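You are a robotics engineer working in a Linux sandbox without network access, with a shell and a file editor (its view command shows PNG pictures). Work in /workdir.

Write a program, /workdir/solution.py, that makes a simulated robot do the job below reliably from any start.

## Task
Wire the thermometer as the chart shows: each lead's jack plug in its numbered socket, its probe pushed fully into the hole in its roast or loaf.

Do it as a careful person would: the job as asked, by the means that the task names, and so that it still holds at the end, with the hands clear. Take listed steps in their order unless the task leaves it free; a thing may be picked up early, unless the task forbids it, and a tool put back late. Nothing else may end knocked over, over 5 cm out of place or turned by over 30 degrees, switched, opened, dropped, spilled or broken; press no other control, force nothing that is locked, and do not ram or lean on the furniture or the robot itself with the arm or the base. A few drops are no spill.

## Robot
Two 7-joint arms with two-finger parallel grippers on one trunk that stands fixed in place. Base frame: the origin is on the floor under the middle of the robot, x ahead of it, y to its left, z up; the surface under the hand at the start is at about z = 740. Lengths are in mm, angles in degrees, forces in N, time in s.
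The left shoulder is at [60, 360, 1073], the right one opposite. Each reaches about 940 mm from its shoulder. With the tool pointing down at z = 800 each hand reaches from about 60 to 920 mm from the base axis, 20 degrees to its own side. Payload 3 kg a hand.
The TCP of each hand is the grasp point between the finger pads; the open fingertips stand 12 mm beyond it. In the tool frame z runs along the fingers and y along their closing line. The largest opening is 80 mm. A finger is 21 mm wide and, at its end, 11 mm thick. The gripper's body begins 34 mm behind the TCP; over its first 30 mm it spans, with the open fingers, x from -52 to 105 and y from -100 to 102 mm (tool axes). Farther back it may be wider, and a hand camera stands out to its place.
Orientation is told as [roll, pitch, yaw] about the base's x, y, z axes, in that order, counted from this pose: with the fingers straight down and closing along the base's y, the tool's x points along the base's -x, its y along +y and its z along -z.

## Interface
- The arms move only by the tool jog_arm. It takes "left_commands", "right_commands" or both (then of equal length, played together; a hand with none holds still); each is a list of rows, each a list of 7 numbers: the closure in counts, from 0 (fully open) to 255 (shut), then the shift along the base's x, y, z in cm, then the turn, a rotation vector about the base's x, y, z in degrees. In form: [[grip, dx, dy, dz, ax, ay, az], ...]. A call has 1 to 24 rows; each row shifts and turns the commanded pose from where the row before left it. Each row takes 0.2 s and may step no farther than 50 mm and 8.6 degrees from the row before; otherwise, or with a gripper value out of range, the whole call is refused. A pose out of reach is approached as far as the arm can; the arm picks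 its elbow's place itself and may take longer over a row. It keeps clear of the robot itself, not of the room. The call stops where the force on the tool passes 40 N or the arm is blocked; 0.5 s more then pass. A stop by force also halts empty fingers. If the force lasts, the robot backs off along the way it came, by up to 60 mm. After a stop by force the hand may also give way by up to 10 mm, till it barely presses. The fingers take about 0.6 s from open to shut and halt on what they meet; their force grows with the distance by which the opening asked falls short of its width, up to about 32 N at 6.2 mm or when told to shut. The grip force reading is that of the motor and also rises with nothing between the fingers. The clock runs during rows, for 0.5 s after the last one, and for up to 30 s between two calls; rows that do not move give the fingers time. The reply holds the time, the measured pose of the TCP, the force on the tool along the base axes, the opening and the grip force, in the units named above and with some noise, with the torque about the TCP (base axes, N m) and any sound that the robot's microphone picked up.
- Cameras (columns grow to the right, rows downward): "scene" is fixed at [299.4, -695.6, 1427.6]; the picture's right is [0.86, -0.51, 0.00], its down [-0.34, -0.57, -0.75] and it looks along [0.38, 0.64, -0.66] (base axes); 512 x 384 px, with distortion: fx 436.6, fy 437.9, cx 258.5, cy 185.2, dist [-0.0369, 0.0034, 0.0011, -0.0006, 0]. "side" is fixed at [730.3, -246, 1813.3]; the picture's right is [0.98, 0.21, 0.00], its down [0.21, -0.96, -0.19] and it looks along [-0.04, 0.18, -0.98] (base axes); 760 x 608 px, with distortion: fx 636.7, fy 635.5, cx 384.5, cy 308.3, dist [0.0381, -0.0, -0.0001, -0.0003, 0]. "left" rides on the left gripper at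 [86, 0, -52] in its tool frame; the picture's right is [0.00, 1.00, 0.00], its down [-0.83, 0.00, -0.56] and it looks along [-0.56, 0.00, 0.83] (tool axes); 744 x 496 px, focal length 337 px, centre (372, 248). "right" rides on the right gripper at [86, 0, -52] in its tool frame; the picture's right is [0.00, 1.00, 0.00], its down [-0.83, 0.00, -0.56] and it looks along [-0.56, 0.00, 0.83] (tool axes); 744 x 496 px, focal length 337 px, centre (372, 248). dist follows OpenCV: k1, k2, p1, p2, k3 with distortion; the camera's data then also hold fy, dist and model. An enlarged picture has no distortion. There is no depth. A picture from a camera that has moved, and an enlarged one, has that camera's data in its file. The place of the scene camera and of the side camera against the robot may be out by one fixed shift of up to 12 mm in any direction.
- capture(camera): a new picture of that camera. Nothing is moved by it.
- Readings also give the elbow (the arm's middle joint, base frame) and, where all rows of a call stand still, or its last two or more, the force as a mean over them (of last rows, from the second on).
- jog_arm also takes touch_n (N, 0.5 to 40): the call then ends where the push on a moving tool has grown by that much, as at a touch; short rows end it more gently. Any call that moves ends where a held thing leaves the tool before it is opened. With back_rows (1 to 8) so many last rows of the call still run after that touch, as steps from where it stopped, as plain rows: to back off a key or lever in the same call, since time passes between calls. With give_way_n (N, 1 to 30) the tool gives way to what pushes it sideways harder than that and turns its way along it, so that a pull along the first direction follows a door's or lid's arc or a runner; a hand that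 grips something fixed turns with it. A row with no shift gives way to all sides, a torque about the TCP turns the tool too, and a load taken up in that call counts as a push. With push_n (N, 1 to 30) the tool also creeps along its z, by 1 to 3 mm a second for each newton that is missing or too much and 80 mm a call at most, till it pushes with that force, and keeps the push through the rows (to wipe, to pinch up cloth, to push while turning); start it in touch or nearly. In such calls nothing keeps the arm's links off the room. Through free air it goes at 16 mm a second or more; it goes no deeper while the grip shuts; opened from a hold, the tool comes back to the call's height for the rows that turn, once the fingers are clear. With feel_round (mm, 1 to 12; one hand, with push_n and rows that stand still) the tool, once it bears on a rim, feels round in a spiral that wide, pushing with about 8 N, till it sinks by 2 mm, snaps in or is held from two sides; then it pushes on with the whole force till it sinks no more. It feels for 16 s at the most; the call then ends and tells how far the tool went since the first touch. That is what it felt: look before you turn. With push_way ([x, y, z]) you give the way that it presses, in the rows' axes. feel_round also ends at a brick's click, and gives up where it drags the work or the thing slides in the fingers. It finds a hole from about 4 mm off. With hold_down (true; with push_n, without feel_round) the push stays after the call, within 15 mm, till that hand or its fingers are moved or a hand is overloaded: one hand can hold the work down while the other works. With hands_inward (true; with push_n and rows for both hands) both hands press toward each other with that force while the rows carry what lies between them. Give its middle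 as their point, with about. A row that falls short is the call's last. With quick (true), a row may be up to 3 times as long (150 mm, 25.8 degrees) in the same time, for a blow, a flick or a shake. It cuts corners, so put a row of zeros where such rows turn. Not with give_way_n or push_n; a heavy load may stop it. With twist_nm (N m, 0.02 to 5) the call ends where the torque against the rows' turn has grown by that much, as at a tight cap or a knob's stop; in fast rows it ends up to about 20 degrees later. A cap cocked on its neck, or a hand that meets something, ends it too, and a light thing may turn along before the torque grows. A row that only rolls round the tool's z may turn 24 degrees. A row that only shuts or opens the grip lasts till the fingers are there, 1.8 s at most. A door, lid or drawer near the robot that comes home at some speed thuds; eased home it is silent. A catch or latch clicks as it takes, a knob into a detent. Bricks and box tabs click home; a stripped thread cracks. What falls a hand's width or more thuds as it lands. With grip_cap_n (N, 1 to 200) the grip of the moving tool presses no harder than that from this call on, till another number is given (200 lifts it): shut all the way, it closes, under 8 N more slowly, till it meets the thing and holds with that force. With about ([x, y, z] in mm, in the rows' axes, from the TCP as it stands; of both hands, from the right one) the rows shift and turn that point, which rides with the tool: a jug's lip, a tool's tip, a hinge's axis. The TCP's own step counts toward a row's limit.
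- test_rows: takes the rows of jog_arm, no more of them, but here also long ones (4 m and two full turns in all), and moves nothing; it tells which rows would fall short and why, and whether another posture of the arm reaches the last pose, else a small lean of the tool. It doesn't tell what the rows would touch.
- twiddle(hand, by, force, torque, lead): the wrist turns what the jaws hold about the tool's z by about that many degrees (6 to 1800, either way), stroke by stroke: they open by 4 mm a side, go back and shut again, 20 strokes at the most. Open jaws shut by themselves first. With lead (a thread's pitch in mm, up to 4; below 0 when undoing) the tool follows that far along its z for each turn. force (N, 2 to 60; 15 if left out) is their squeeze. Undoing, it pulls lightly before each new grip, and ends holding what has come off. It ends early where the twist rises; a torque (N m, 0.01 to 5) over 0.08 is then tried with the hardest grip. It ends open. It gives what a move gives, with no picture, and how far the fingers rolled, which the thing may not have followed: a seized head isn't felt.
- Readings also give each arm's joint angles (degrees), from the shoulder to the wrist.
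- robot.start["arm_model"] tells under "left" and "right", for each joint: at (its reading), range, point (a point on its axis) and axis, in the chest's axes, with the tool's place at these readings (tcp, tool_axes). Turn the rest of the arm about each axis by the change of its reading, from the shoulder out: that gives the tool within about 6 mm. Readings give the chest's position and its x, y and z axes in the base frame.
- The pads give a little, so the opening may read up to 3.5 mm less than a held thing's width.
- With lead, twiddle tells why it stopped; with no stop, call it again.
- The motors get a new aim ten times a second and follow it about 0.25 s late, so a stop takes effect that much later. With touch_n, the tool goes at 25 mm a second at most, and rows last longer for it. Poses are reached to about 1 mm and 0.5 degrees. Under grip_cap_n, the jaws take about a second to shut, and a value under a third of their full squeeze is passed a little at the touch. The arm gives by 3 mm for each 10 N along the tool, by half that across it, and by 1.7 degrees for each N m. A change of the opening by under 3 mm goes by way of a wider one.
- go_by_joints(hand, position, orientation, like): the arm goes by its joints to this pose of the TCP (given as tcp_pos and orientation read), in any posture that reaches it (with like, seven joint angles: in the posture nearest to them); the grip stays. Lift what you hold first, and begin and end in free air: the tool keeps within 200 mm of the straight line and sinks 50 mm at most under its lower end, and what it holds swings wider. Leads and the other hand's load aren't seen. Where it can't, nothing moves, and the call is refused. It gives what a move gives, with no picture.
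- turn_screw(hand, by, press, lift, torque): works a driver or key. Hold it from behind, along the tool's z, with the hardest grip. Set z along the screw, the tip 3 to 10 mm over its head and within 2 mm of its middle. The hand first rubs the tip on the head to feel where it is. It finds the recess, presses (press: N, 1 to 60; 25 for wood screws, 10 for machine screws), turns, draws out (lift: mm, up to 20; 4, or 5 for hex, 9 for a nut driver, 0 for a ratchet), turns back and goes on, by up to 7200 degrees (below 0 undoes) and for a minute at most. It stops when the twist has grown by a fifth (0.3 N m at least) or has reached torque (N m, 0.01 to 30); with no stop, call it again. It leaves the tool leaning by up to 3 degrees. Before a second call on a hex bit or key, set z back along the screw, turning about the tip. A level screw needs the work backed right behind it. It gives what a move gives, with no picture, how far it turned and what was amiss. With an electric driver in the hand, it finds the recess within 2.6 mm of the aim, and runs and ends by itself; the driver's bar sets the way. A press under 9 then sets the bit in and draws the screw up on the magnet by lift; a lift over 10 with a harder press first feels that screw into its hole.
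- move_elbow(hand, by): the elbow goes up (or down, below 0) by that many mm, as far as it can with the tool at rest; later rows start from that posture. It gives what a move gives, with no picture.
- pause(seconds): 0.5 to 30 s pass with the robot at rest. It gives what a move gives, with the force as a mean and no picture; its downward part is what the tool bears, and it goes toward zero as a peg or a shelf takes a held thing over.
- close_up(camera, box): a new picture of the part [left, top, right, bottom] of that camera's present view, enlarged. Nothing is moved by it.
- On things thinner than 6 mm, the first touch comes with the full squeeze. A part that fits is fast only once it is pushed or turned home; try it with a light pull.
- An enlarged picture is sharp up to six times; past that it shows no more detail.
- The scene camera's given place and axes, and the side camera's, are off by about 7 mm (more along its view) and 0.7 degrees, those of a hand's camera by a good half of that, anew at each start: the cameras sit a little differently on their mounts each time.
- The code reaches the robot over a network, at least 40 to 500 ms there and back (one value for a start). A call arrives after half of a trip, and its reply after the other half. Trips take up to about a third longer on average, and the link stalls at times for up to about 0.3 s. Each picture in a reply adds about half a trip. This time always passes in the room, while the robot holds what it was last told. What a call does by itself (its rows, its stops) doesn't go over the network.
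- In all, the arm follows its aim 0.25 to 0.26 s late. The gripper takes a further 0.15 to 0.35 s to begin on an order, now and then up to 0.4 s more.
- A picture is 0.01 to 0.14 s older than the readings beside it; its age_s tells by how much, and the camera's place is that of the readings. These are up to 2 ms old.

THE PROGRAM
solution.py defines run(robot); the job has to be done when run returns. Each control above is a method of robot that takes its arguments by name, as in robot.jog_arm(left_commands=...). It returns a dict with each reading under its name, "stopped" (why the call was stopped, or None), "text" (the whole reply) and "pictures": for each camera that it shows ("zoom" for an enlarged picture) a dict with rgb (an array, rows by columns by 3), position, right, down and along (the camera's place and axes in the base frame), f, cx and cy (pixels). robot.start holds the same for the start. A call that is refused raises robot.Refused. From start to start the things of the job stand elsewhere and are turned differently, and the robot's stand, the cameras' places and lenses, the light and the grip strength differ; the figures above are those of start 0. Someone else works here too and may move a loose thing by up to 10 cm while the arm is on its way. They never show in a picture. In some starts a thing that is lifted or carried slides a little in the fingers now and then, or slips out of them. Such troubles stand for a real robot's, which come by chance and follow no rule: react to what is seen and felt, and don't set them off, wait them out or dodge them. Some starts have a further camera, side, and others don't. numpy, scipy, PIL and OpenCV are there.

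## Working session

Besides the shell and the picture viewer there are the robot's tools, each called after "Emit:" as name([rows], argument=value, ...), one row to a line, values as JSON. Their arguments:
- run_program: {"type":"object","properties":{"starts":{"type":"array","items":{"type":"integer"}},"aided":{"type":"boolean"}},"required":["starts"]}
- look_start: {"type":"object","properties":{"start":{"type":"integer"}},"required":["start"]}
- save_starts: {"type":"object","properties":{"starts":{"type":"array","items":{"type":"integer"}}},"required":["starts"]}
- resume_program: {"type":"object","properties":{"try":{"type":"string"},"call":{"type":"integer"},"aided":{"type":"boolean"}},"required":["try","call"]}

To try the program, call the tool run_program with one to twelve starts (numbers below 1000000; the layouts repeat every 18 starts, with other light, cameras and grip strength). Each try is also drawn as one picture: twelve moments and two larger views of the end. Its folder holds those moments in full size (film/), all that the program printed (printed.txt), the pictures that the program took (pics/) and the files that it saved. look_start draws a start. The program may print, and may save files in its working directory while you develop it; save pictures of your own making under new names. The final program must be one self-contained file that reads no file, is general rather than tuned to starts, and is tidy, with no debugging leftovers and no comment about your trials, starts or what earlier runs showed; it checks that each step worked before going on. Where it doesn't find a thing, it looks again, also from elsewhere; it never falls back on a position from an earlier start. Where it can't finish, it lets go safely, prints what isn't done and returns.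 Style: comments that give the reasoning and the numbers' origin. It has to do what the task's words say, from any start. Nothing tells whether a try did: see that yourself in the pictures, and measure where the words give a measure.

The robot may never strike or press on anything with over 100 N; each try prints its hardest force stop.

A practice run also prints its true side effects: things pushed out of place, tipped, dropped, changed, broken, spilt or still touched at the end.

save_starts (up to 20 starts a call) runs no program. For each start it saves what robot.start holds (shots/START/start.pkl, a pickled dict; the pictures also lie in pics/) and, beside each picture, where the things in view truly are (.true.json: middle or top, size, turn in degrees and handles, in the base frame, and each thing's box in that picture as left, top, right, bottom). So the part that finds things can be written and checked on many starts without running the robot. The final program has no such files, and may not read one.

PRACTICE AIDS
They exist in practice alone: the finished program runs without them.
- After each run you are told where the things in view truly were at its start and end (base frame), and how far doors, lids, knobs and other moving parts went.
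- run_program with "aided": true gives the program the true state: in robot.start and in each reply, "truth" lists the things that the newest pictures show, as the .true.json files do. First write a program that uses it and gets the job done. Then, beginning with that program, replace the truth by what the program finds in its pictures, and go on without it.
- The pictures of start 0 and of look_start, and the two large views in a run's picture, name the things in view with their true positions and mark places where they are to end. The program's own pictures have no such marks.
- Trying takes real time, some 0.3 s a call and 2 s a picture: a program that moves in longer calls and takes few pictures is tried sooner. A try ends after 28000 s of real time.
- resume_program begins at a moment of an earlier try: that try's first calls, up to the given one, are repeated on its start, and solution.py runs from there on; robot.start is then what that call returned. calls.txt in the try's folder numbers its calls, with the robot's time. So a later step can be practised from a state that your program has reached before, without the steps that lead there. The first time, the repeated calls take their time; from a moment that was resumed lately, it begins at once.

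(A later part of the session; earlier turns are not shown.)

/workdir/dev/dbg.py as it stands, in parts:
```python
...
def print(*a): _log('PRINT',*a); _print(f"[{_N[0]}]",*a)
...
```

View /workdir/runs/048_start186/film.png

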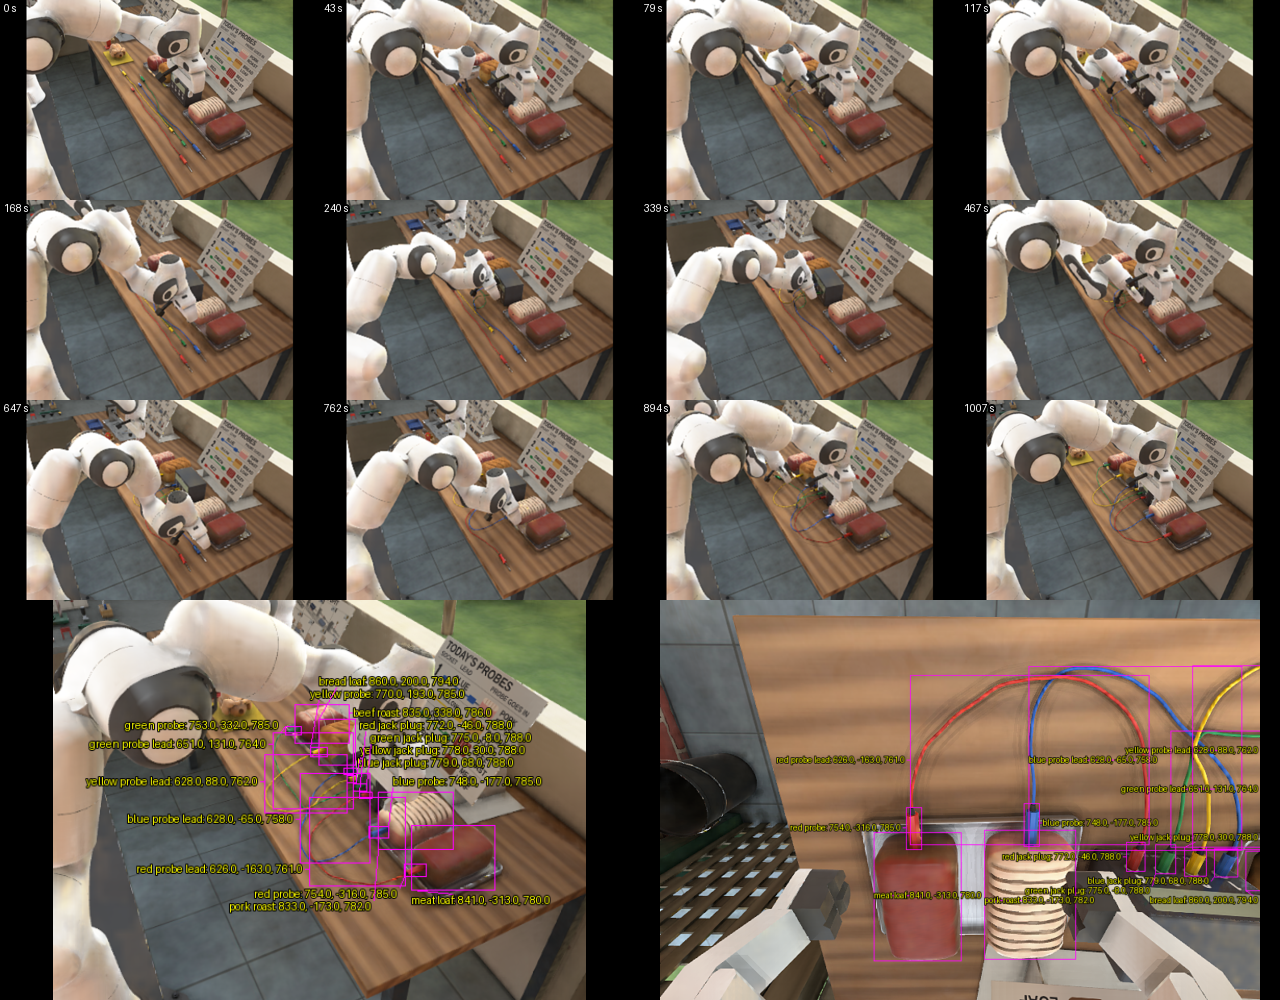

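Emit:
run_program(starts=[192,193,194,195,196,197,204,222,205,198,214,215], aided=false)

```text
start 192: the program ran to its end; ended at 1032 s after 550 calls; force stops 0; side effects: none; picture: runs/049_start192/film.png
truly, at the start (base frame, mm): blue probe lead middle [648.0, -20.0, 742.0]; blue jack plug middle [659.0, 251.0, 746.0], turned 180.0 degrees; blue probe middle [638.0, -316.0, 747.0], turned -3.0 degrees; yellow probe lead middle [543.0, -126.0, 742.0]; yellow jack plug middle [548.0, -397.0, 746.0], turned -177.0 degrees; yellow probe middle [538.0, 170.0, 747.0], turned 0.0 degrees; green probe lead middle [682.0, -189.0, 742.0]; green jack plug middle [695.0, -460.0, 746.0], turned -176.0 degrees; green probe middle [670.0, 107.0, 747.0], turned 2.0 degrees; red probe lead middle [598.0, -159.0, 742.0]; red jack plug middle [601.0, 112.0, 746.0], turned -179.0 degrees; red probe middle [595.0, -455.0, 747.0], turned -1.0 degrees; beef roast middle [839.0, 227.0, 786.0], turned -90.0 degrees; bread loaf middle [847.0, 87.0, 794.0], turned -90.0 degrees; roasting tin middle [844.0, 157.0, 749.0], turned -90.0 degrees; grey thermometer middle [813.0, -90.0, 804.0], turned -90.0 degrees
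truly, at the end (base frame, mm): blue probe lead middle [671.0, -103.0, 765.0]; blue jack plug middle [754.0, -33.0, 788.0], turned -137.0 degrees; blue probe middle [794.0, -274.0, 785.0], turned -91.0 degrees; yellow probe lead middle [616.0, -19.0, 757.0]; yellow jack plug middle [754.0, -71.0, 788.0], turned 137.0 degrees; yellow probe middle [760.0, 85.0, 785.0], turned 91.0 degrees; green probe lead middle [661.0, 28.0, 762.0]; green jack plug middle [754.0, -109.0, 788.0], turned 89.0 degrees; green probe middle [759.0, 226.0, 785.0], turned -98.0 degrees; red probe lead middle [664.0, -236.0, 757.0]; red jack plug middle [753.0, -147.0, 788.0], turned 93.0 degrees; red probe middle [788.0, -414.0, 785.0], turned 89.0 degrees; beef roast middle [841.0, 226.0, 786.0], turned -90.0 degrees; bread loaf middle [850.0, 86.0, 794.0], turned -90.0 degrees; meat loaf middle [875.0, -416.0, 780.0], turned -91.0 degrees; roasting tin middle [845.0, 157.0, 749.0], turned -90.0 degrees
All four leads are wired.

start 193: the program ran to its end; ended at 997 s after 493 calls; force stops 0; side effects: none; picture: runs/049_start193/film.png
truly, at the start (base frame, mm): blue probe lead middle [652.0, -31.0, 743.0]; blue jack plug middle [661.0, 238.0, 746.0], turned -90.0 degrees; blue probe middle [662.0, -325.0, 747.0], turned -1.0 degrees; yellow probe lead middle [559.0, -2.0, 742.0]; yellow jack plug middle [558.0, -273.0, 746.0], turned -179.0 degrees; yellow probe middle [562.0, 294.0, 747.0], turned -1.0 degrees; green probe lead middle [659.0, 44.0, 743.0]; green jack plug middle [676.0, -225.0, 746.0], turned -174.0 degrees; green probe middle [647.0, 338.0, 747.0], turned 0.0 degrees; red probe lead middle [585.0, -102.0, 742.0]; red jack plug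 middle [611.0, 168.0, 746.0], turned 176.0 degrees; red probe middle [556.0, -397.0, 747.0], turned -6.0 degrees
truly, at the end (base frame, mm): blue probe lead middle [634.0, -45.0, 758.0]; blue jack plug middle [765.0, 66.0, 788.0], turned 14.0 degrees; blue probe middle [766.0, -176.0, 785.0], turned -94.0 degrees; yellow probe lead middle [618.0, 86.0, 759.0]; yellow jack plug middle [764.0, 28.0, 788.0], turned 104.0 degrees; yellow probe middle [770.0, 188.0, 785.0], turned -80.0 degrees; green probe lead middle [648.0, 116.0, 762.0]; green jack plug middle [764.0, -10.0, 788.0], turned -90.0 degrees; green probe middle [747.0, 326.0, 785.0], turned -81.0 degrees; red probe lead middle [627.0, -149.0, 761.0]; red jack plug middle [764.0, -48.0, 788.0], turned -89.0 degrees; red probe middle [754.0, -315.0, 785.0], turned -94.0 degrees; beef roast middle [828.0, 338.0, 786.0], turned -81.0 degrees; meat loaf middle [841.0, -322.0, 780.0], turned -94.0 degrees; bread loaf middle [858.0, 202.0, 794.0], turned -81.0 degrees; pork roast middle [850.0, -182.0, 782.0], turned -94.0 degrees
All four leads are wired.

start 194: the program ran to its end; ended at 881 s after 465 calls; force stops 0; side effects: none; picture: runs/049_start194/film.png
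truly, at the start (base frame, mm): blue probe lead middle [629.0, 76.0, 742.0]; blue jack plug middle [629.0, 347.0, 746.0], turned -178.0 degrees; blue probe middle [631.0, -220.0, 747.0], turned -1.0 degrees; yellow probe lead middle [542.0, 28.0, 742.0]; yellow jack plug middle [538.0, -243.0, 746.0], turned -179.0 degrees; yellow probe middle [548.0, 324.0, 747.0], turned -2.0 degrees; green probe lead middle [660.0, -66.0, 742.0]; green jack plug middle [644.0, -337.0, 746.0], turned 178.0 degrees; green probe middle [679.0, 229.0, 747.0], turned -4.0 degrees; red probe lead middle [580.0, -92.0, 742.0]; red jack plug middle [579.0, 179.0, 746.0], turned -178.0 degrees; red probe middle [582.0, -388.0, 747.0], turned -1.0 degrees
truly, at the end (base frame, mm): blue probe lead middle [628.0, -67.0, 768.0]; blue jack plug middle [718.0, 12.0, 788.0], turned 98.0 degrees; blue probe middle [764.0, -238.0, 785.0], turned -90.0 degrees; yellow probe lead middle [604.0, 37.0, 759.0]; yellow jack plug middle [723.0, -25.0, 788.0], turned -85.0 degrees; yellow probe middle [774.0, 151.0, 785.0], turned -83.0 degrees; green probe lead middle [639.0, 81.0, 760.0]; green jack plug middle [729.0, -63.0, 788.0], turned 110.0 degrees; green probe middle [759.0, 291.0, 785.0], turned -84.0 degrees; red probe lead middle [643.0, -190.0, 760.0]; red jack plug middle [734.0, -100.0, 788.0], turned -53.0 degrees; red probe middle [763.0, -378.0, 785.0], turned -91.0 degrees; beef roast middle [841.0, 300.0, 786.0], turned -84.0 degrees; meat loaf middle [850.0, -378.0, 780.0], turned -90.0 degrees; bread loaf middle [863.0, 161.0, 794.0], turned -83.0 degrees; pork roast middle [849.0, -238.0, 782.0], turned -90.0 degrees
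All four leads are wired.

start 195: the program ran to its end; ended at 873 s after 491 calls; force stops 0; side effects: none; picture: runs/049_start195/film.png
truly, at the start (base frame, mm): blue probe lead middle [652.0, 102.0, 742.0]; blue jack plug middle [650.0, 373.0, 746.0], turned -178.0 degrees; blue probe middle [656.0, -194.0, 747.0], turned 0.0 degrees; yellow probe lead middle [559.0, 176.0, 742.0]; yellow jack plug middle [576.0, -94.0, 746.0], turned -175.0 degrees; yellow probe middle [542.0, 472.0, 747.0], turned 3.0 degrees; green probe lead middle [709.0, 152.0, 742.0]; green jack plug middle [696.0, -119.0, 746.0], turned 179.0 degrees; green probe middle [724.0, 447.0, 747.0], turned -4.0 degrees; red probe lead middle [604.0, 37.0, 742.0]; red jack plug middle [618.0, 307.0, 746.0], turned 179.0 degrees; red probe middle [588.0, -259.0, 747.0], turned -4.0 degrees; meat loaf middle [831.0, -224.0, 780.0], turned -94.0 degrees; pork roast middle [838.0, -84.0, 782.0], turned -94.0 degrees; roasting tin middle [836.0, -154.0, 749.0], turned -94.0 degrees
truly, at the end (base frame, mm): blue probe lead middle [619.0, 71.0, 760.0]; blue jack plug middle [755.0, 168.0, 788.0], turned -83.0 degrees; blue probe middle [755.0, -79.0, 785.0], turned -94.0 degrees; yellow probe lead middle [618.0, 210.0, 760.0]; yellow jack plug middle [755.0, 129.0, 788.0], turned 113.0 degrees; yellow probe middle [781.0, 305.0, 785.0], turned -91.0 degrees; green probe lead middle [679.0, 244.0, 761.0]; green jack plug middle [754.0, 91.0, 788.0], turned 108.0 degrees; green probe middle [802.0, 447.0, 785.0], turned -93.0 degrees; red probe lead middle [628.0, -40.0, 761.0]; red jack plug middle [754.0, 54.0, 788.0], turned -82.0 degrees; red probe middle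 [747.0, -218.0, 785.0], turned -94.0 degrees; meat loaf middle [834.0, -224.0, 780.0], turned -94.0 degrees; pork roast middle [839.0, -84.0, 782.0], turned -94.0 degrees; bread loaf middle [870.0, 301.0, 794.0], turned -92.0 degrees; roasting tin middle [837.0, -154.0, 749.0], turned -94.0 degrees
All four leads are wired.

start 196: the program ran to its end; ended at 2082 s after 1080 calls; force stops 0; side effects: none; picture: runs/049_start196/film.png
truly, at the start (base frame, mm): blue probe lead middle [639.0, 97.0, 742.0]; blue jack plug middle [656.0, 366.0, 746.0], turned -180.0 degrees; blue probe middle [537.0, -166.0, 751.0], turned 4.0 degrees; yellow probe lead middle [544.0, 35.0, 742.0]; yellow jack plug middle [536.0, -236.0, 746.0], turned 171.0 degrees; yellow probe middle [554.0, 331.0, 747.0], turned -2.0 degrees; green probe lead middle [701.0, -2.0, 742.0]; green jack plug middle [700.0, -273.0, 746.0], turned -179.0 degrees; green probe middle [703.0, 294.0, 747.0], turned -1.0 degrees; red probe lead middle [648.0, -125.0, 742.0]; red jack plug middle [678.0, 144.0, 746.0], turned 176.0 degrees; red probe middle [616.0, -419.0, 747.0], turned -7.0 degrees; beef roast middle [831.0, 352.0, 786.0], turned -85.0 degrees; bread loaf middle [850.0, 213.0, 794.0], turned -85.0 degrees; small trussed chicken middle [628.0, 574.0, 785.0], turned -90.0 degrees; roasting tin middle [842.0, 282.0, 749.0], turned -85.0 degrees
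truly, at the end (base frame, mm): blue probe lead middle [650.0, -20.0, 771.0]; blue jack plug middle [728.0, 82.0, 788.0], turned -95.0 degrees; blue probe middle [754.0, -171.0, 785.0], turned 87.0 degrees; yellow probe lead middle [678.0, 136.0, 758.0]; yellow jack plug middle [725.0, 44.0, 788.0], turned 107.0 degrees; yellow probe middle [768.0, 206.0, 785.0], turned -85.0 degrees; green probe lead middle [661.0, 138.0, 761.0]; green jack plug middle [722.0, 6.0, 788.0], turned -96.0 degrees; green probe middle [752.0, 345.0, 785.0], turned -85.0 degrees; red probe lead middle [627.0, -122.0, 759.0]; red jack plug middle [720.0, -32.0, 788.0], turned -95.0 degrees; red probe middle [746.0, -311.0, 785.0], turned -94.0 degrees; beef roast middle [833.0, 352.0, 786.0], turned -85.0 degrees; meat loaf middle [833.0, -316.0, 780.0], turned -93.0 degrees; pork roast middle [839.0, -176.0, 782.0], turned -93.0 degrees; bread loaf middle [857.0, 213.0, 794.0], turned -85.0 degrees
blue probe: it caught on something while it was carried
blue plug: its place is not where it was seen
red plug: the pin did not find the socket
blue plug: the pin did not find the socket
blue plug: the pin did not find the socket
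blue plug: it has slid or tipped too far in the fingers
blue plug: it is not where it was seen
blue plug: it is not where it was seen
All four leads are wired.

start 197: the program ran to its end; ended at 945 s after 484 calls; force stops 0; side effects: none; picture: runs/049_start197/film.png
truly, at the start (base frame, mm): blue probe lead middle [649.0, 70.0, 742.0]; blue jack plug middle [655.0, 341.0, 746.0], turned 180.0 degrees; blue probe middle [663.0, -225.0, 747.0], turned 8.0 degrees; yellow probe lead middle [550.0, 20.0, 743.0]; yellow jack plug middle [544.0, -251.0, 746.0], turned 180.0 degrees; yellow probe middle [544.0, 316.0, 747.0], turned -1.0 degrees; green probe lead middle [710.0, 69.0, 742.0]; green jack plug middle [725.0, -202.0, 746.0], turned -175.0 degrees; green probe middle [695.0, 364.0, 747.0], turned 2.0 degrees; red probe lead middle [600.0, -70.0, 742.0]; red jack plug middle [539.0, 194.0, 746.0], turned -167.0 degrees; red probe middle [666.0, -359.0, 747.0], turned 12.0 degrees; small trussed chicken middle [628.0, 574.0, 785.0], turned -90.0 degrees; grey thermometer middle [797.0, 13.0, 804.0], turned -90.0 degrees; yellow poultry board middle [628.0, 575.0, 744.0], turned -90.0 degrees; pork roast middle [871.0, -170.0, 782.0], turned -88.0 degrees
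truly, at the end (base frame, mm): blue probe lead middle [630.0, -22.0, 762.0]; blue jack plug middle [739.0, 69.0, 788.0], turned -74.0 degrees; blue probe middle [789.0, -173.0, 785.0], turned -89.0 degrees; yellow probe lead middle [616.0, 86.0, 760.0]; yellow jack plug middle [740.0, 31.0, 788.0], turned -91.0 degrees; yellow probe middle [785.0, 196.0, 785.0], turned -91.0 degrees; green probe lead middle [659.0, 142.0, 762.0]; green jack plug middle [740.0, -7.0, 788.0], turned 72.0 degrees; green probe middle [784.0, 336.0, 785.0], turned -92.0 degrees; red probe lead middle [646.0, -144.0, 759.0]; red jack plug middle [741.0, -45.0, 788.0], turned -63.0 degrees; red probe middle [793.0, -313.0, 785.0], turned -88.0 degrees; beef roast middle [866.0, 334.0, 786.0], turned -92.0 degrees; bread loaf middle [874.0, 194.0, 794.0], turned -92.0 degrees; meat loaf middle [880.0, -310.0, 780.0], turned -88.0 degrees; pork roast middle [874.0, -170.0, 782.0], turned -88.0 degrees
All four leads are wired.

start 204: the program ran to its end; ended at 989 s after 456 calls; force stops 0; side effects: none; picture: runs/049_start204/film.png
truly, at the start (base frame, mm): blue probe lead middle [643.0, -60.0, 743.0]; blue jack plug middle [633.0, 210.0, 746.0], turned -177.0 degrees; blue probe middle [670.0, -354.0, 747.0], turned 3.0 degrees; yellow probe lead middle [608.0, 81.0, 742.0]; yellow jack plug middle [624.0, -189.0, 746.0], turned -174.0 degrees; yellow probe middle [592.0, 377.0, 747.0], turned 2.0 degrees; green probe lead middle [646.0, -19.0, 742.0]; green jack plug middle [634.0, -287.0, 746.0], turned -176.0 degrees; green probe middle [672.0, 274.0, 747.0], turned -6.0 degrees; red probe lead middle [583.0, -85.0, 742.0]; red jack plug middle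 [580.0, 186.0, 746.0], turned -177.0 degrees; red probe middle [587.0, -381.0, 747.0], turned 0.0 degrees; beef roast middle [834.0, 338.0, 786.0], turned -85.0 degrees; bread loaf middle [853.0, 199.0, 794.0], turned -85.0 degrees; pork roast middle [830.0, -173.0, 782.0], turned -88.0 degrees; meat loaf middle [838.0, -313.0, 780.0], turned -88.0 degrees
truly, at the end (base frame, mm): blue probe lead middle [664.0, -47.0, 759.0]; blue jack plug middle [756.0, 66.0, 788.0], turned 82.0 degrees; blue probe middle [747.0, -178.0, 785.0], turned -87.0 degrees; yellow probe lead middle [614.0, 87.0, 761.0]; yellow jack plug middle [755.0, 28.0, 788.0], turned -119.0 degrees; yellow probe middle [767.0, 191.0, 785.0], turned -85.0 degrees; green probe lead middle [649.0, 131.0, 761.0]; green jack plug middle [754.0, -10.0, 788.0], turned 90.0 degrees; green probe middle [754.0, 332.0, 785.0], turned 112.0 degrees; red probe lead middle [617.0, -170.0, 759.0]; red jack plug middle [754.0, -48.0, 788.0], turned -89.0 degrees; red probe middle [753.0, -317.0, 785.0], turned -88.0 degrees; beef roast middle [836.0, 338.0, 786.0], turned -86.0 degrees; meat loaf middle [840.0, -313.0, 780.0], turned -87.0 degrees; pork roast middle [831.0, -174.0, 782.0], turned -87.0 degrees; bread loaf middle [856.0, 199.0, 794.0], turned -85.0 degrees
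All four leads are wired.

start 222: the program ran to its end; ended at 898 s after 456 calls; force stops 0; side effects: none; picture: runs/049_start222/film.png
truly, at the start (base frame, mm): blue probe lead middle [643.0, -60.0, 743.0]; blue jack plug middle [633.0, 210.0, 746.0], turned -177.0 degrees; blue probe middle [670.0, -353.0, 747.0], turned 3.0 degrees; yellow probe lead middle [608.0, 82.0, 742.0]; yellow jack plug middle [624.0, -189.0, 746.0], turned -174.0 degrees; yellow probe middle [592.0, 377.0, 747.0], turned 2.0 degrees; green probe lead middle [646.0, -19.0, 742.0]; green jack plug middle [634.0, -287.0, 746.0], turned -176.0 degrees; green probe middle [672.0, 274.0, 747.0], turned -6.0 degrees; red probe lead middle [583.0, -84.0, 742.0]; red jack plug middle [579.0, 187.0, 746.0], turned -177.0 degrees; red probe middle [587.0, -380.0, 747.0], turned 0.0 degrees; meat loaf middle [838.0, -313.0, 780.0], turned -88.0 degrees; pork roast middle [830.0, -173.0, 782.0], turned -88.0 degrees; roasting tin middle [835.0, -243.0, 749.0], turned -88.0 degrees; small trussed chicken middle [628.0, 574.0, 785.0], turned -90.0 degrees
truly, at the end (base frame, mm): blue probe lead middle [615.0, -63.0, 756.0]; blue jack plug middle [756.0, 67.0, 788.0], turned 66.0 degrees; blue probe middle [746.0, -177.0, 785.0], turned -88.0 degrees; yellow probe lead middle [615.0, 93.0, 760.0]; yellow jack plug middle [755.0, 29.0, 788.0], turned 137.0 degrees; yellow probe middle [772.0, 193.0, 785.0], turned -83.0 degrees; green probe lead middle [647.0, 131.0, 762.0]; green jack plug middle [754.0, -9.0, 788.0], turned 127.0 degrees; green probe middle [755.0, 332.0, 785.0], turned 115.0 degrees; red probe lead middle [615.0, -170.0, 761.0]; red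 jack plug middle [753.0, -47.0, 788.0], turned -90.0 degrees; red probe middle [754.0, -316.0, 785.0], turned -87.0 degrees; beef roast middle [837.0, 338.0, 786.0], turned -85.0 degrees; meat loaf middle [841.0, -313.0, 780.0], turned -88.0 degrees; pork roast middle [831.0, -173.0, 782.0], turned -88.0 degrees; bread loaf middle [861.0, 200.0, 794.0], turned -85.0 degrees
All four leads are wired.

start 205: the program ran to its end; ended at 1086 s after 547 calls; force stops 0; side effects: none; picture: runs/049_start205/film.png
truly, at the start (base frame, mm): blue probe lead middle [623.0, 105.0, 742.0]; blue jack plug middle [606.0, 374.0, 746.0], turned -172.0 degrees; blue probe middle [650.0, -189.0, 747.0], turned 3.0 degrees; yellow probe lead middle [542.0, 108.0, 742.0]; yellow jack plug middle [547.0, -163.0, 746.0], turned -177.0 degrees; yellow probe middle [536.0, 404.0, 747.0], turned 0.0 degrees; green probe lead middle [680.0, 108.0, 742.0]; green jack plug middle [683.0, -163.0, 746.0], turned -178.0 degrees; green probe middle [677.0, 404.0, 747.0], turned 0.0 degrees; red probe lead middle [632.0, 20.0, 743.0]; red jack plug middle [660.0, 282.0, 746.0], turned -163.0 degrees; red probe middle [589.0, -271.0, 747.0], turned -10.0 degrees; pork roast middle [823.0, -176.0, 782.0], turned -85.0 degrees; bread loaf middle [826.0, 207.0, 794.0], turned -90.0 degrees; meat loaf middle [838.0, -316.0, 780.0], turned -85.0 degrees; beef roast middle [820.0, 347.0, 786.0], turned -90.0 degrees
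truly, at the end (base frame, mm): blue probe lead middle [640.0, -21.0, 753.0]; blue jack plug middle [756.0, 66.0, 788.0], turned 91.0 degrees; blue probe middle [742.0, -183.0, 785.0], turned 116.0 degrees; yellow probe lead middle [615.0, 71.0, 760.0]; yellow jack plug middle [756.0, 28.0, 788.0], turned -89.0 degrees; yellow probe middle [743.0, 207.0, 785.0], turned -90.0 degrees; green probe lead middle [648.0, 156.0, 756.0]; green jack plug middle [757.0, -10.0, 788.0], turned -179.0 degrees; green probe middle [738.0, 348.0, 785.0], turned -90.0 degrees; red probe lead middle [652.0, -138.0, 763.0]; red jack plug middle [757.0, -48.0, 788.0], turned -91.0 degrees; red probe middle [754.0, -323.0, 785.0], turned 95.0 degrees; beef roast middle [820.0, 347.0, 786.0], turned -90.0 degrees; bread loaf middle [832.0, 207.0, 794.0], turned -90.0 degrees; meat loaf middle [841.0, -315.0, 780.0], turned -85.0 degrees; pork roast middle [827.0, -175.0, 782.0], turned -85.0 degrees
All four leads are wired.

start 198: the program ran to its end; ended at 1221 s after 565 calls; force stops 0; side effects: none; picture: runs/049_start198/film.png
truly, at the start (base frame, mm): blue probe lead middle [671.0, -105.0, 742.0]; blue jack plug middle [672.0, 166.0, 746.0], turned -179.0 degrees; blue probe middle [675.0, -401.0, 747.0], turned -1.0 degrees; yellow probe lead middle [606.0, 49.0, 743.0]; yellow jack plug middle [569.0, -220.0, 746.0], turned -103.0 degrees; yellow probe middle [647.0, 341.0, 747.0], turned -9.0 degrees; green probe lead middle [662.0, -2.0, 744.0]; green jack plug middle [693.0, -263.0, 746.0], turned 169.0 degrees; green probe middle [600.0, 286.0, 747.0], turned 3.0 degrees; red probe lead middle [565.0, -77.0, 742.0]; red jack plug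 middle [543.0, 193.0, 746.0], turned -174.0 degrees; red probe middle [588.0, -372.0, 747.0], turned 4.0 degrees; pork roast middle [854.0, -253.0, 782.0], turned -101.0 degrees; meat loaf middle [830.0, -391.0, 780.0], turned -101.0 degrees; grey thermometer middle [813.0, -40.0, 804.0], turned -90.0 degrees; roasting tin middle [843.0, -322.0, 749.0], turned -101.0 degrees
truly, at the end (base frame, mm): blue probe lead middle [628.0, -88.0, 758.0]; blue jack plug middle [755.0, 18.0, 788.0], turned -69.0 degrees; blue probe middle [773.0, -237.0, 785.0], turned -101.0 degrees; yellow probe lead middle [624.0, 51.0, 758.0]; yellow jack plug middle [755.0, -20.0, 788.0], turned 104.0 degrees; yellow probe middle [790.0, 156.0, 785.0], turned -83.0 degrees; green probe lead middle [649.0, 90.0, 763.0]; green jack plug middle [755.0, -58.0, 788.0], turned -171.0 degrees; green probe middle [772.0, 294.0, 785.0], turned -84.0 degrees; red probe lead middle [632.0, -182.0, 762.0]; red jack plug middle [754.0, -96.0, 788.0], turned 40.0 degrees; red probe middle [746.0, -375.0, 785.0], turned -115.0 degrees; meat loaf middle [831.0, -391.0, 780.0], turned -101.0 degrees; beef roast middle [853.0, 303.0, 786.0], turned -84.0 degrees; pork roast middle [856.0, -253.0, 782.0], turned -101.0 degrees; bread loaf middle [879.0, 165.0, 794.0], turned -84.0 degrees
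red plug: the pin did not find the socket
All four leads are wired.

start 214: the program ran to its end; ended at 1232 s after 545 calls; force stops 0; side effects: none; picture: runs/049_start214/film.png
truly, at the start (base frame, mm): blue probe lead middle [639.0, 97.0, 742.0]; blue jack plug middle [656.0, 366.0, 746.0], turned -180.0 degrees; blue probe middle [537.0, -166.0, 751.0], turned 4.0 degrees; yellow probe lead middle [544.0, 35.0, 742.0]; yellow jack plug middle [536.0, -236.0, 746.0], turned 171.0 degrees; yellow probe middle [554.0, 331.0, 747.0], turned -2.0 degrees; green probe lead middle [701.0, -2.0, 742.0]; green jack plug middle [700.0, -273.0, 746.0], turned -179.0 degrees; green probe middle [703.0, 294.0, 747.0], turned -1.0 degrees; red probe lead middle [648.0, -125.0, 742.0]; red jack plug middle [678.0, 144.0, 746.0], turned 176.0 degrees; red probe middle [616.0, -419.0, 747.0], turned -7.0 degrees; meat loaf middle [830.0, -316.0, 780.0], turned -93.0 degrees; pork roast middle [836.0, -176.0, 782.0], turned -93.0 degrees; roasting tin middle [834.0, -246.0, 749.0], turned -93.0 degrees; grey thermometer middle [783.0, 20.0, 804.0], turned -94.0 degrees
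truly, at the end (base frame, mm): blue probe lead middle [640.0, -28.0, 759.0]; blue jack plug middle [729.0, 80.0, 788.0], turned -94.0 degrees; blue probe middle [752.0, -171.0, 785.0], turned 87.0 degrees; yellow probe lead middle [607.0, 95.0, 759.0]; yellow jack plug middle [727.0, 42.0, 788.0], turned 94.0 degrees; yellow probe middle [770.0, 206.0, 785.0], turned -84.0 degrees; green probe lead middle [665.0, 124.0, 769.0]; green jack plug middle [725.0, 4.0, 788.0], turned -94.0 degrees; green probe middle [753.0, 346.0, 785.0], turned -85.0 degrees; red probe lead middle [644.0, -131.0, 760.0]; red jack plug middle [723.0, -34.0, 788.0], turned -94.0 degrees; red probe middle [746.0, -311.0, 785.0], turned -78.0 degrees; beef roast middle [834.0, 352.0, 786.0], turned -85.0 degrees; meat loaf middle [833.0, -316.0, 780.0], turned -93.0 degrees; pork roast middle [837.0, -176.0, 782.0], turned -93.0 degrees; bread loaf middle [859.0, 214.0, 794.0], turned -85.0 degrees
All four leads are wired.

start 215: the program ran to its end; ended at 1019 s after 558 calls; force stops 0; side effects: none; picture: runs/049_start215/film.png
truly, at the start (base frame, mm): blue probe lead middle [649.0, 70.0, 742.0]; blue jack plug middle [655.0, 341.0, 746.0], turned 180.0 degrees; blue probe middle [663.0, -225.0, 747.0], turned 8.0 degrees; yellow probe lead middle [550.0, 20.0, 743.0]; yellow jack plug middle [544.0, -251.0, 746.0], turned 180.0 degrees; yellow probe middle [544.0, 316.0, 747.0], turned -1.0 degrees; green probe lead middle [710.0, 69.0, 742.0]; green jack plug middle [725.0, -202.0, 746.0], turned -175.0 degrees; green probe middle [695.0, 364.0, 747.0], turned 2.0 degrees; red probe lead middle [600.0, -70.0, 742.0]; red jack plug middle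 [539.0, 194.0, 746.0], turned -167.0 degrees; red probe middle [666.0, -359.0, 747.0], turned 12.0 degrees; grey thermometer middle [797.0, 13.0, 804.0], turned -90.0 degrees; bread loaf middle [867.0, 193.0, 794.0], turned -92.0 degrees
truly, at the end (base frame, mm): blue probe lead middle [631.0, -23.0, 761.0]; blue jack plug middle [740.0, 69.0, 788.0], turned -77.0 degrees; blue probe middle [789.0, -173.0, 785.0], turned -88.0 degrees; yellow probe lead middle [620.0, 87.0, 762.0]; yellow jack plug middle [741.0, 31.0, 788.0], turned -90.0 degrees; yellow probe middle [787.0, 198.0, 785.0], turned -92.0 degrees; green probe lead middle [645.0, 156.0, 757.0]; green jack plug middle [742.0, -7.0, 788.0], turned 121.0 degrees; green probe middle [785.0, 336.0, 785.0], turned -61.0 degrees; red probe lead middle [650.0, -142.0, 759.0]; red jack plug middle [742.0, -45.0, 788.0], turned -87.0 degrees; red probe middle [792.0, -312.0, 785.0], turned -90.0 degrees; beef roast middle [867.0, 334.0, 786.0], turned -92.0 degrees; bread loaf middle [876.0, 195.0, 794.0], turned -92.0 degrees; meat loaf middle [879.0, -310.0, 780.0], turned -89.0 degrees; pork roast middle [873.0, -171.0, 782.0], turned -88.0 degrees
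All four leads are wired.
```

View /workdir/runs/049_start196/film.png

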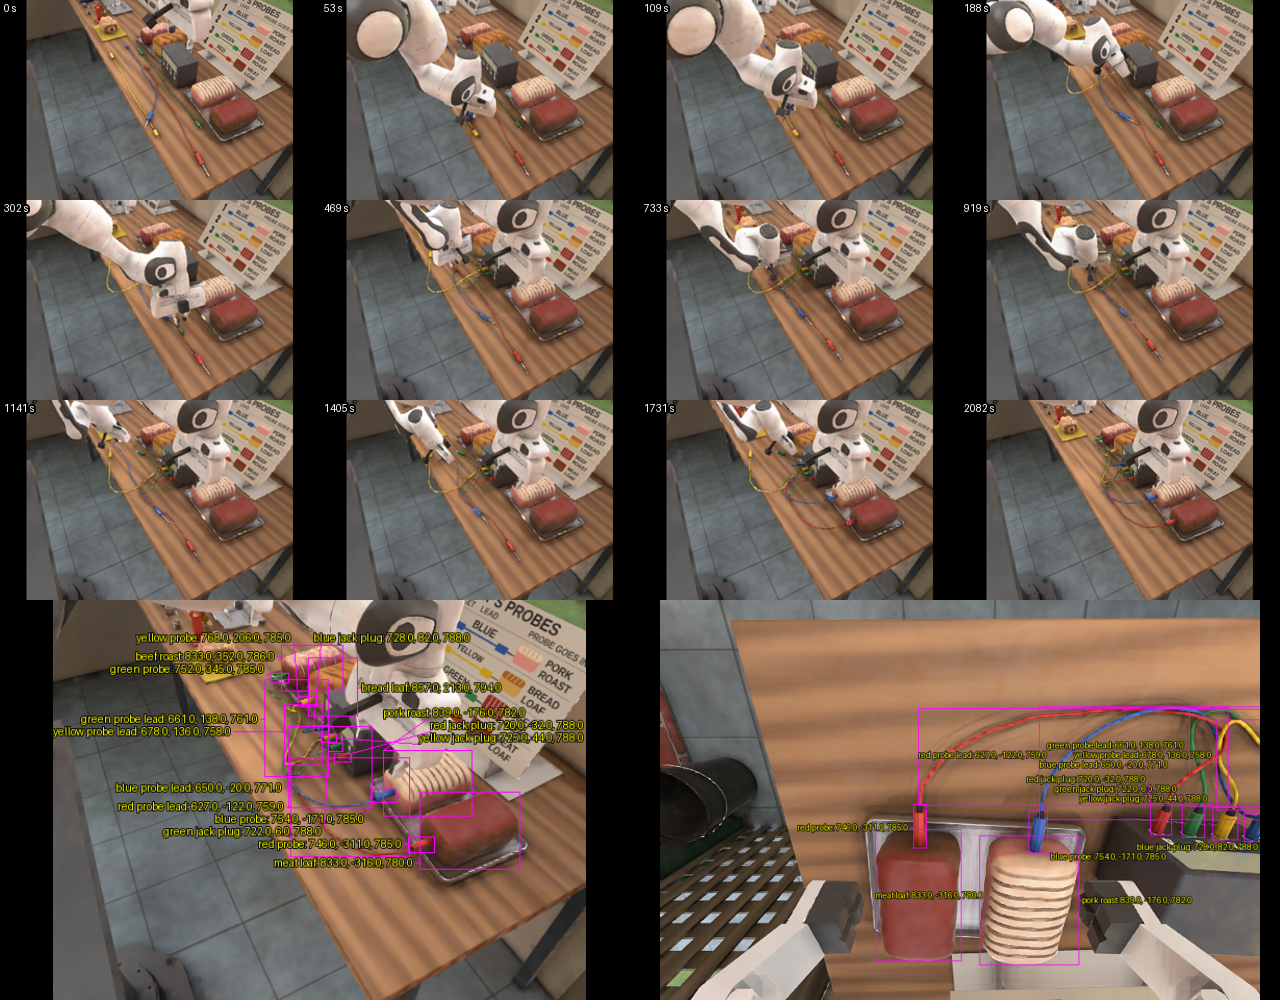

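```bash
cd /workdir && python3 - <<'E'
import numpy as np
N=None
# start: plugs (b,y,g,r), probes (b,y,g,r), foods (pork,bread,beef,meat), as reported at the end
D={
180:([(753,15),(754,-23),(754,-61),(755,-99)],[(772,-237),(783,155),(767,294),(748,-373)],[(855,-252),(872,164),(848,302),(833,-390)]),
181:([(723,59),(727,21),(732,-16),(736,-54)],[(765,-188),(759,192),(754,333),(771,-329)],[(850,-185),(848,191),(836,332),(858,-325)]),
182:([(758,109),(762,71),(767,34),(771,-4)],[(750,-140),(750,239),(746,381),(757,-279)],[(834,-135),(839,243),(828,383),(844,-275)]),
183:([(756,67),(756,29),(756,-9),(756,-47)],[(773,-189),(758,202),(746,344),(773,-329)],[(857,-190),(847,208),(828,348),(860,-330)]),
184:([(747,169),(745,131),(743,93),(741,55)],[(754,-81),(775,300),(761,440),(739,-220)],[(838,-91),(865,307),(843,446),(825,-230)]),
185:([(755,68),(755,30),(755,-8),(755,-46)],[(740,-187),(793,208),(767,345),(746,-327)],[(825,-182),N,(848,357),(833,-322)]),
186:([(779,68),(778,30),(775,-8),(772,-46)],[(748,-177),(770,193),(753,332),(754,-316)],[(833,-173),(860,200),(835,338),(841,-313)]),
187:([(754,67),(754,29),(754,-9),(754,-47)],[(743,-183),(746,208),(742,347),(753,-323)],[(827,-176),(835,207),(824,347),(839,-315)]),
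188:([(763,14),(767,-24),(771,-62),(776,-99)],[(767,-235),(760,156),(768,297),(781,-375)],[(851,-226),(849,150),(850,291),(868,-365)]),
189:([(760,63),(768,26),(776,-11),(784,-48)],[(776,-183),(757,204),(756,345),(761,-322)],[(860,-193),(846,208),(838,348),(847,-332)]),
190:([(770,118),(772,79),(774,41),(775,4)],[(736,-126),(739,245),(738,384),(737,-266)],[(821,-126),(829,244),(820,384),(824,-266)]),
191:([(744,68),(748,30),(751,-8),(754,-46)],[(778,-182),(757,198),(741,336),(755,-320)],[(862,-195),(846,208),(823,346),(841,-334)]),
192:([(754,-33),(754,-71),(754,-109),(753,-147)],[(794,-274),(760,85),(759,226),(788,-414)],[N,(850,86),(841,226),(875,-416)]),
193:([(765,66),(764,28),(764,-10),(764,-48)],[(766,-176),(770,188),(747,326),(754,-315)],[(850,-182),(858,202),(828,338),(841,-322)]),
194:([(718,12),(723,-25),(729,-63),(734,-100)],[(764,-238),(774,151),(759,291),(763,-378)],[(849,-238),(863,161),(841,300),(850,-378)]),
195:([(755,168),(755,129),(754,91),(754,54)],[(755,-79),(781,305),(802,447),(747,-218)],[(839,-84),(870,301),N,(834,-224)]),
196:([(728,82),(725,44),(722,6),(720,-32)],[(754,-171),(768,206),(752,345),(746,-311)],[(839,-176),(857,213),(833,352),(833,-316)]),
197:([(739,69),(740,31),(740,-7),(741,-45)],[(789,-173),(785,196),(784,336),(793,-313)],[(874,-170),(874,194),(866,334),(880,-310)]),
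204:([(756,66),(755,28),(754,-10),(754,-48)],[(747,-178),(767,191),(754,332),(753,-317)],[(831,-174),(856,199),(836,338),(840,-313)]),
222:([(756,67),(755,29),(754,-9),(753,-47)],[(746,-177),(772,193),(755,332),(754,-316)],[(831,-173),(861,200),(837,338),(841,-313)]),
205:([(756,66),(756,28),(757,-10),(757,-48)],[(742,-183),(743,207),(738,348),(754,-323)],[(827,-175),(832,207),(820,347),(841,-315)]),
198:([(755,18),(755,-20),(755,-58),(754,-96)],[(773,-237),(790,156),(772,294),(746,-375)],[(856,-253),(879,165),(853,303),(831,-391)]),
214:([(729,80),(727,42),(725,4),(723,-34)],[(752,-171),(770,206),(753,346),(746,-311)],[(837,-176),(859,214),(834,352),(833,-316)]),
215:([(740,69),(741,31),(742,-7),(742,-45)],[(789,-173),(787,198),(785,336),(792,-312)],[(873,-171),(876,195),(867,334),(879,-310)])}
half=[82.5,87.5,80,85]; gaps=[]; res=[]
for s,(pl,pr,fo) in D.items():
    pl=np.array(pl,float); r=pl[:,0]-np.polyval(np.polyfit(pl[:,1],pl[:,0],1),pl[:,1]); res.append(abs(r).max())
    gaps+=[np.hypot(*np.subtract(a,b))-h for a,b,h in zip(pr,fo,half) if b]
    assert np.all(abs(np.linalg.norm(np.diff(pl,axis=0),axis=1)-38)<1.3),s
print(len(gaps),'probe offsets: mean %.2f sd %.2f min %.1f max %.1f'%(np.mean(gaps),np.std(gaps),min(gaps),max(gaps)),'| plugs off their row: max %.1f'%max(res))
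E
cmp solution.py dev/final_v2.py && cmp solution.py runs/049_start215/solution.py && echo "solution.py is the tested file"
```

```text
93 probe offsets: mean 2.01 sd 0.38 min 1.2 max 2.9 | plugs off their row: max 0.8
solution.py is the tested file
```

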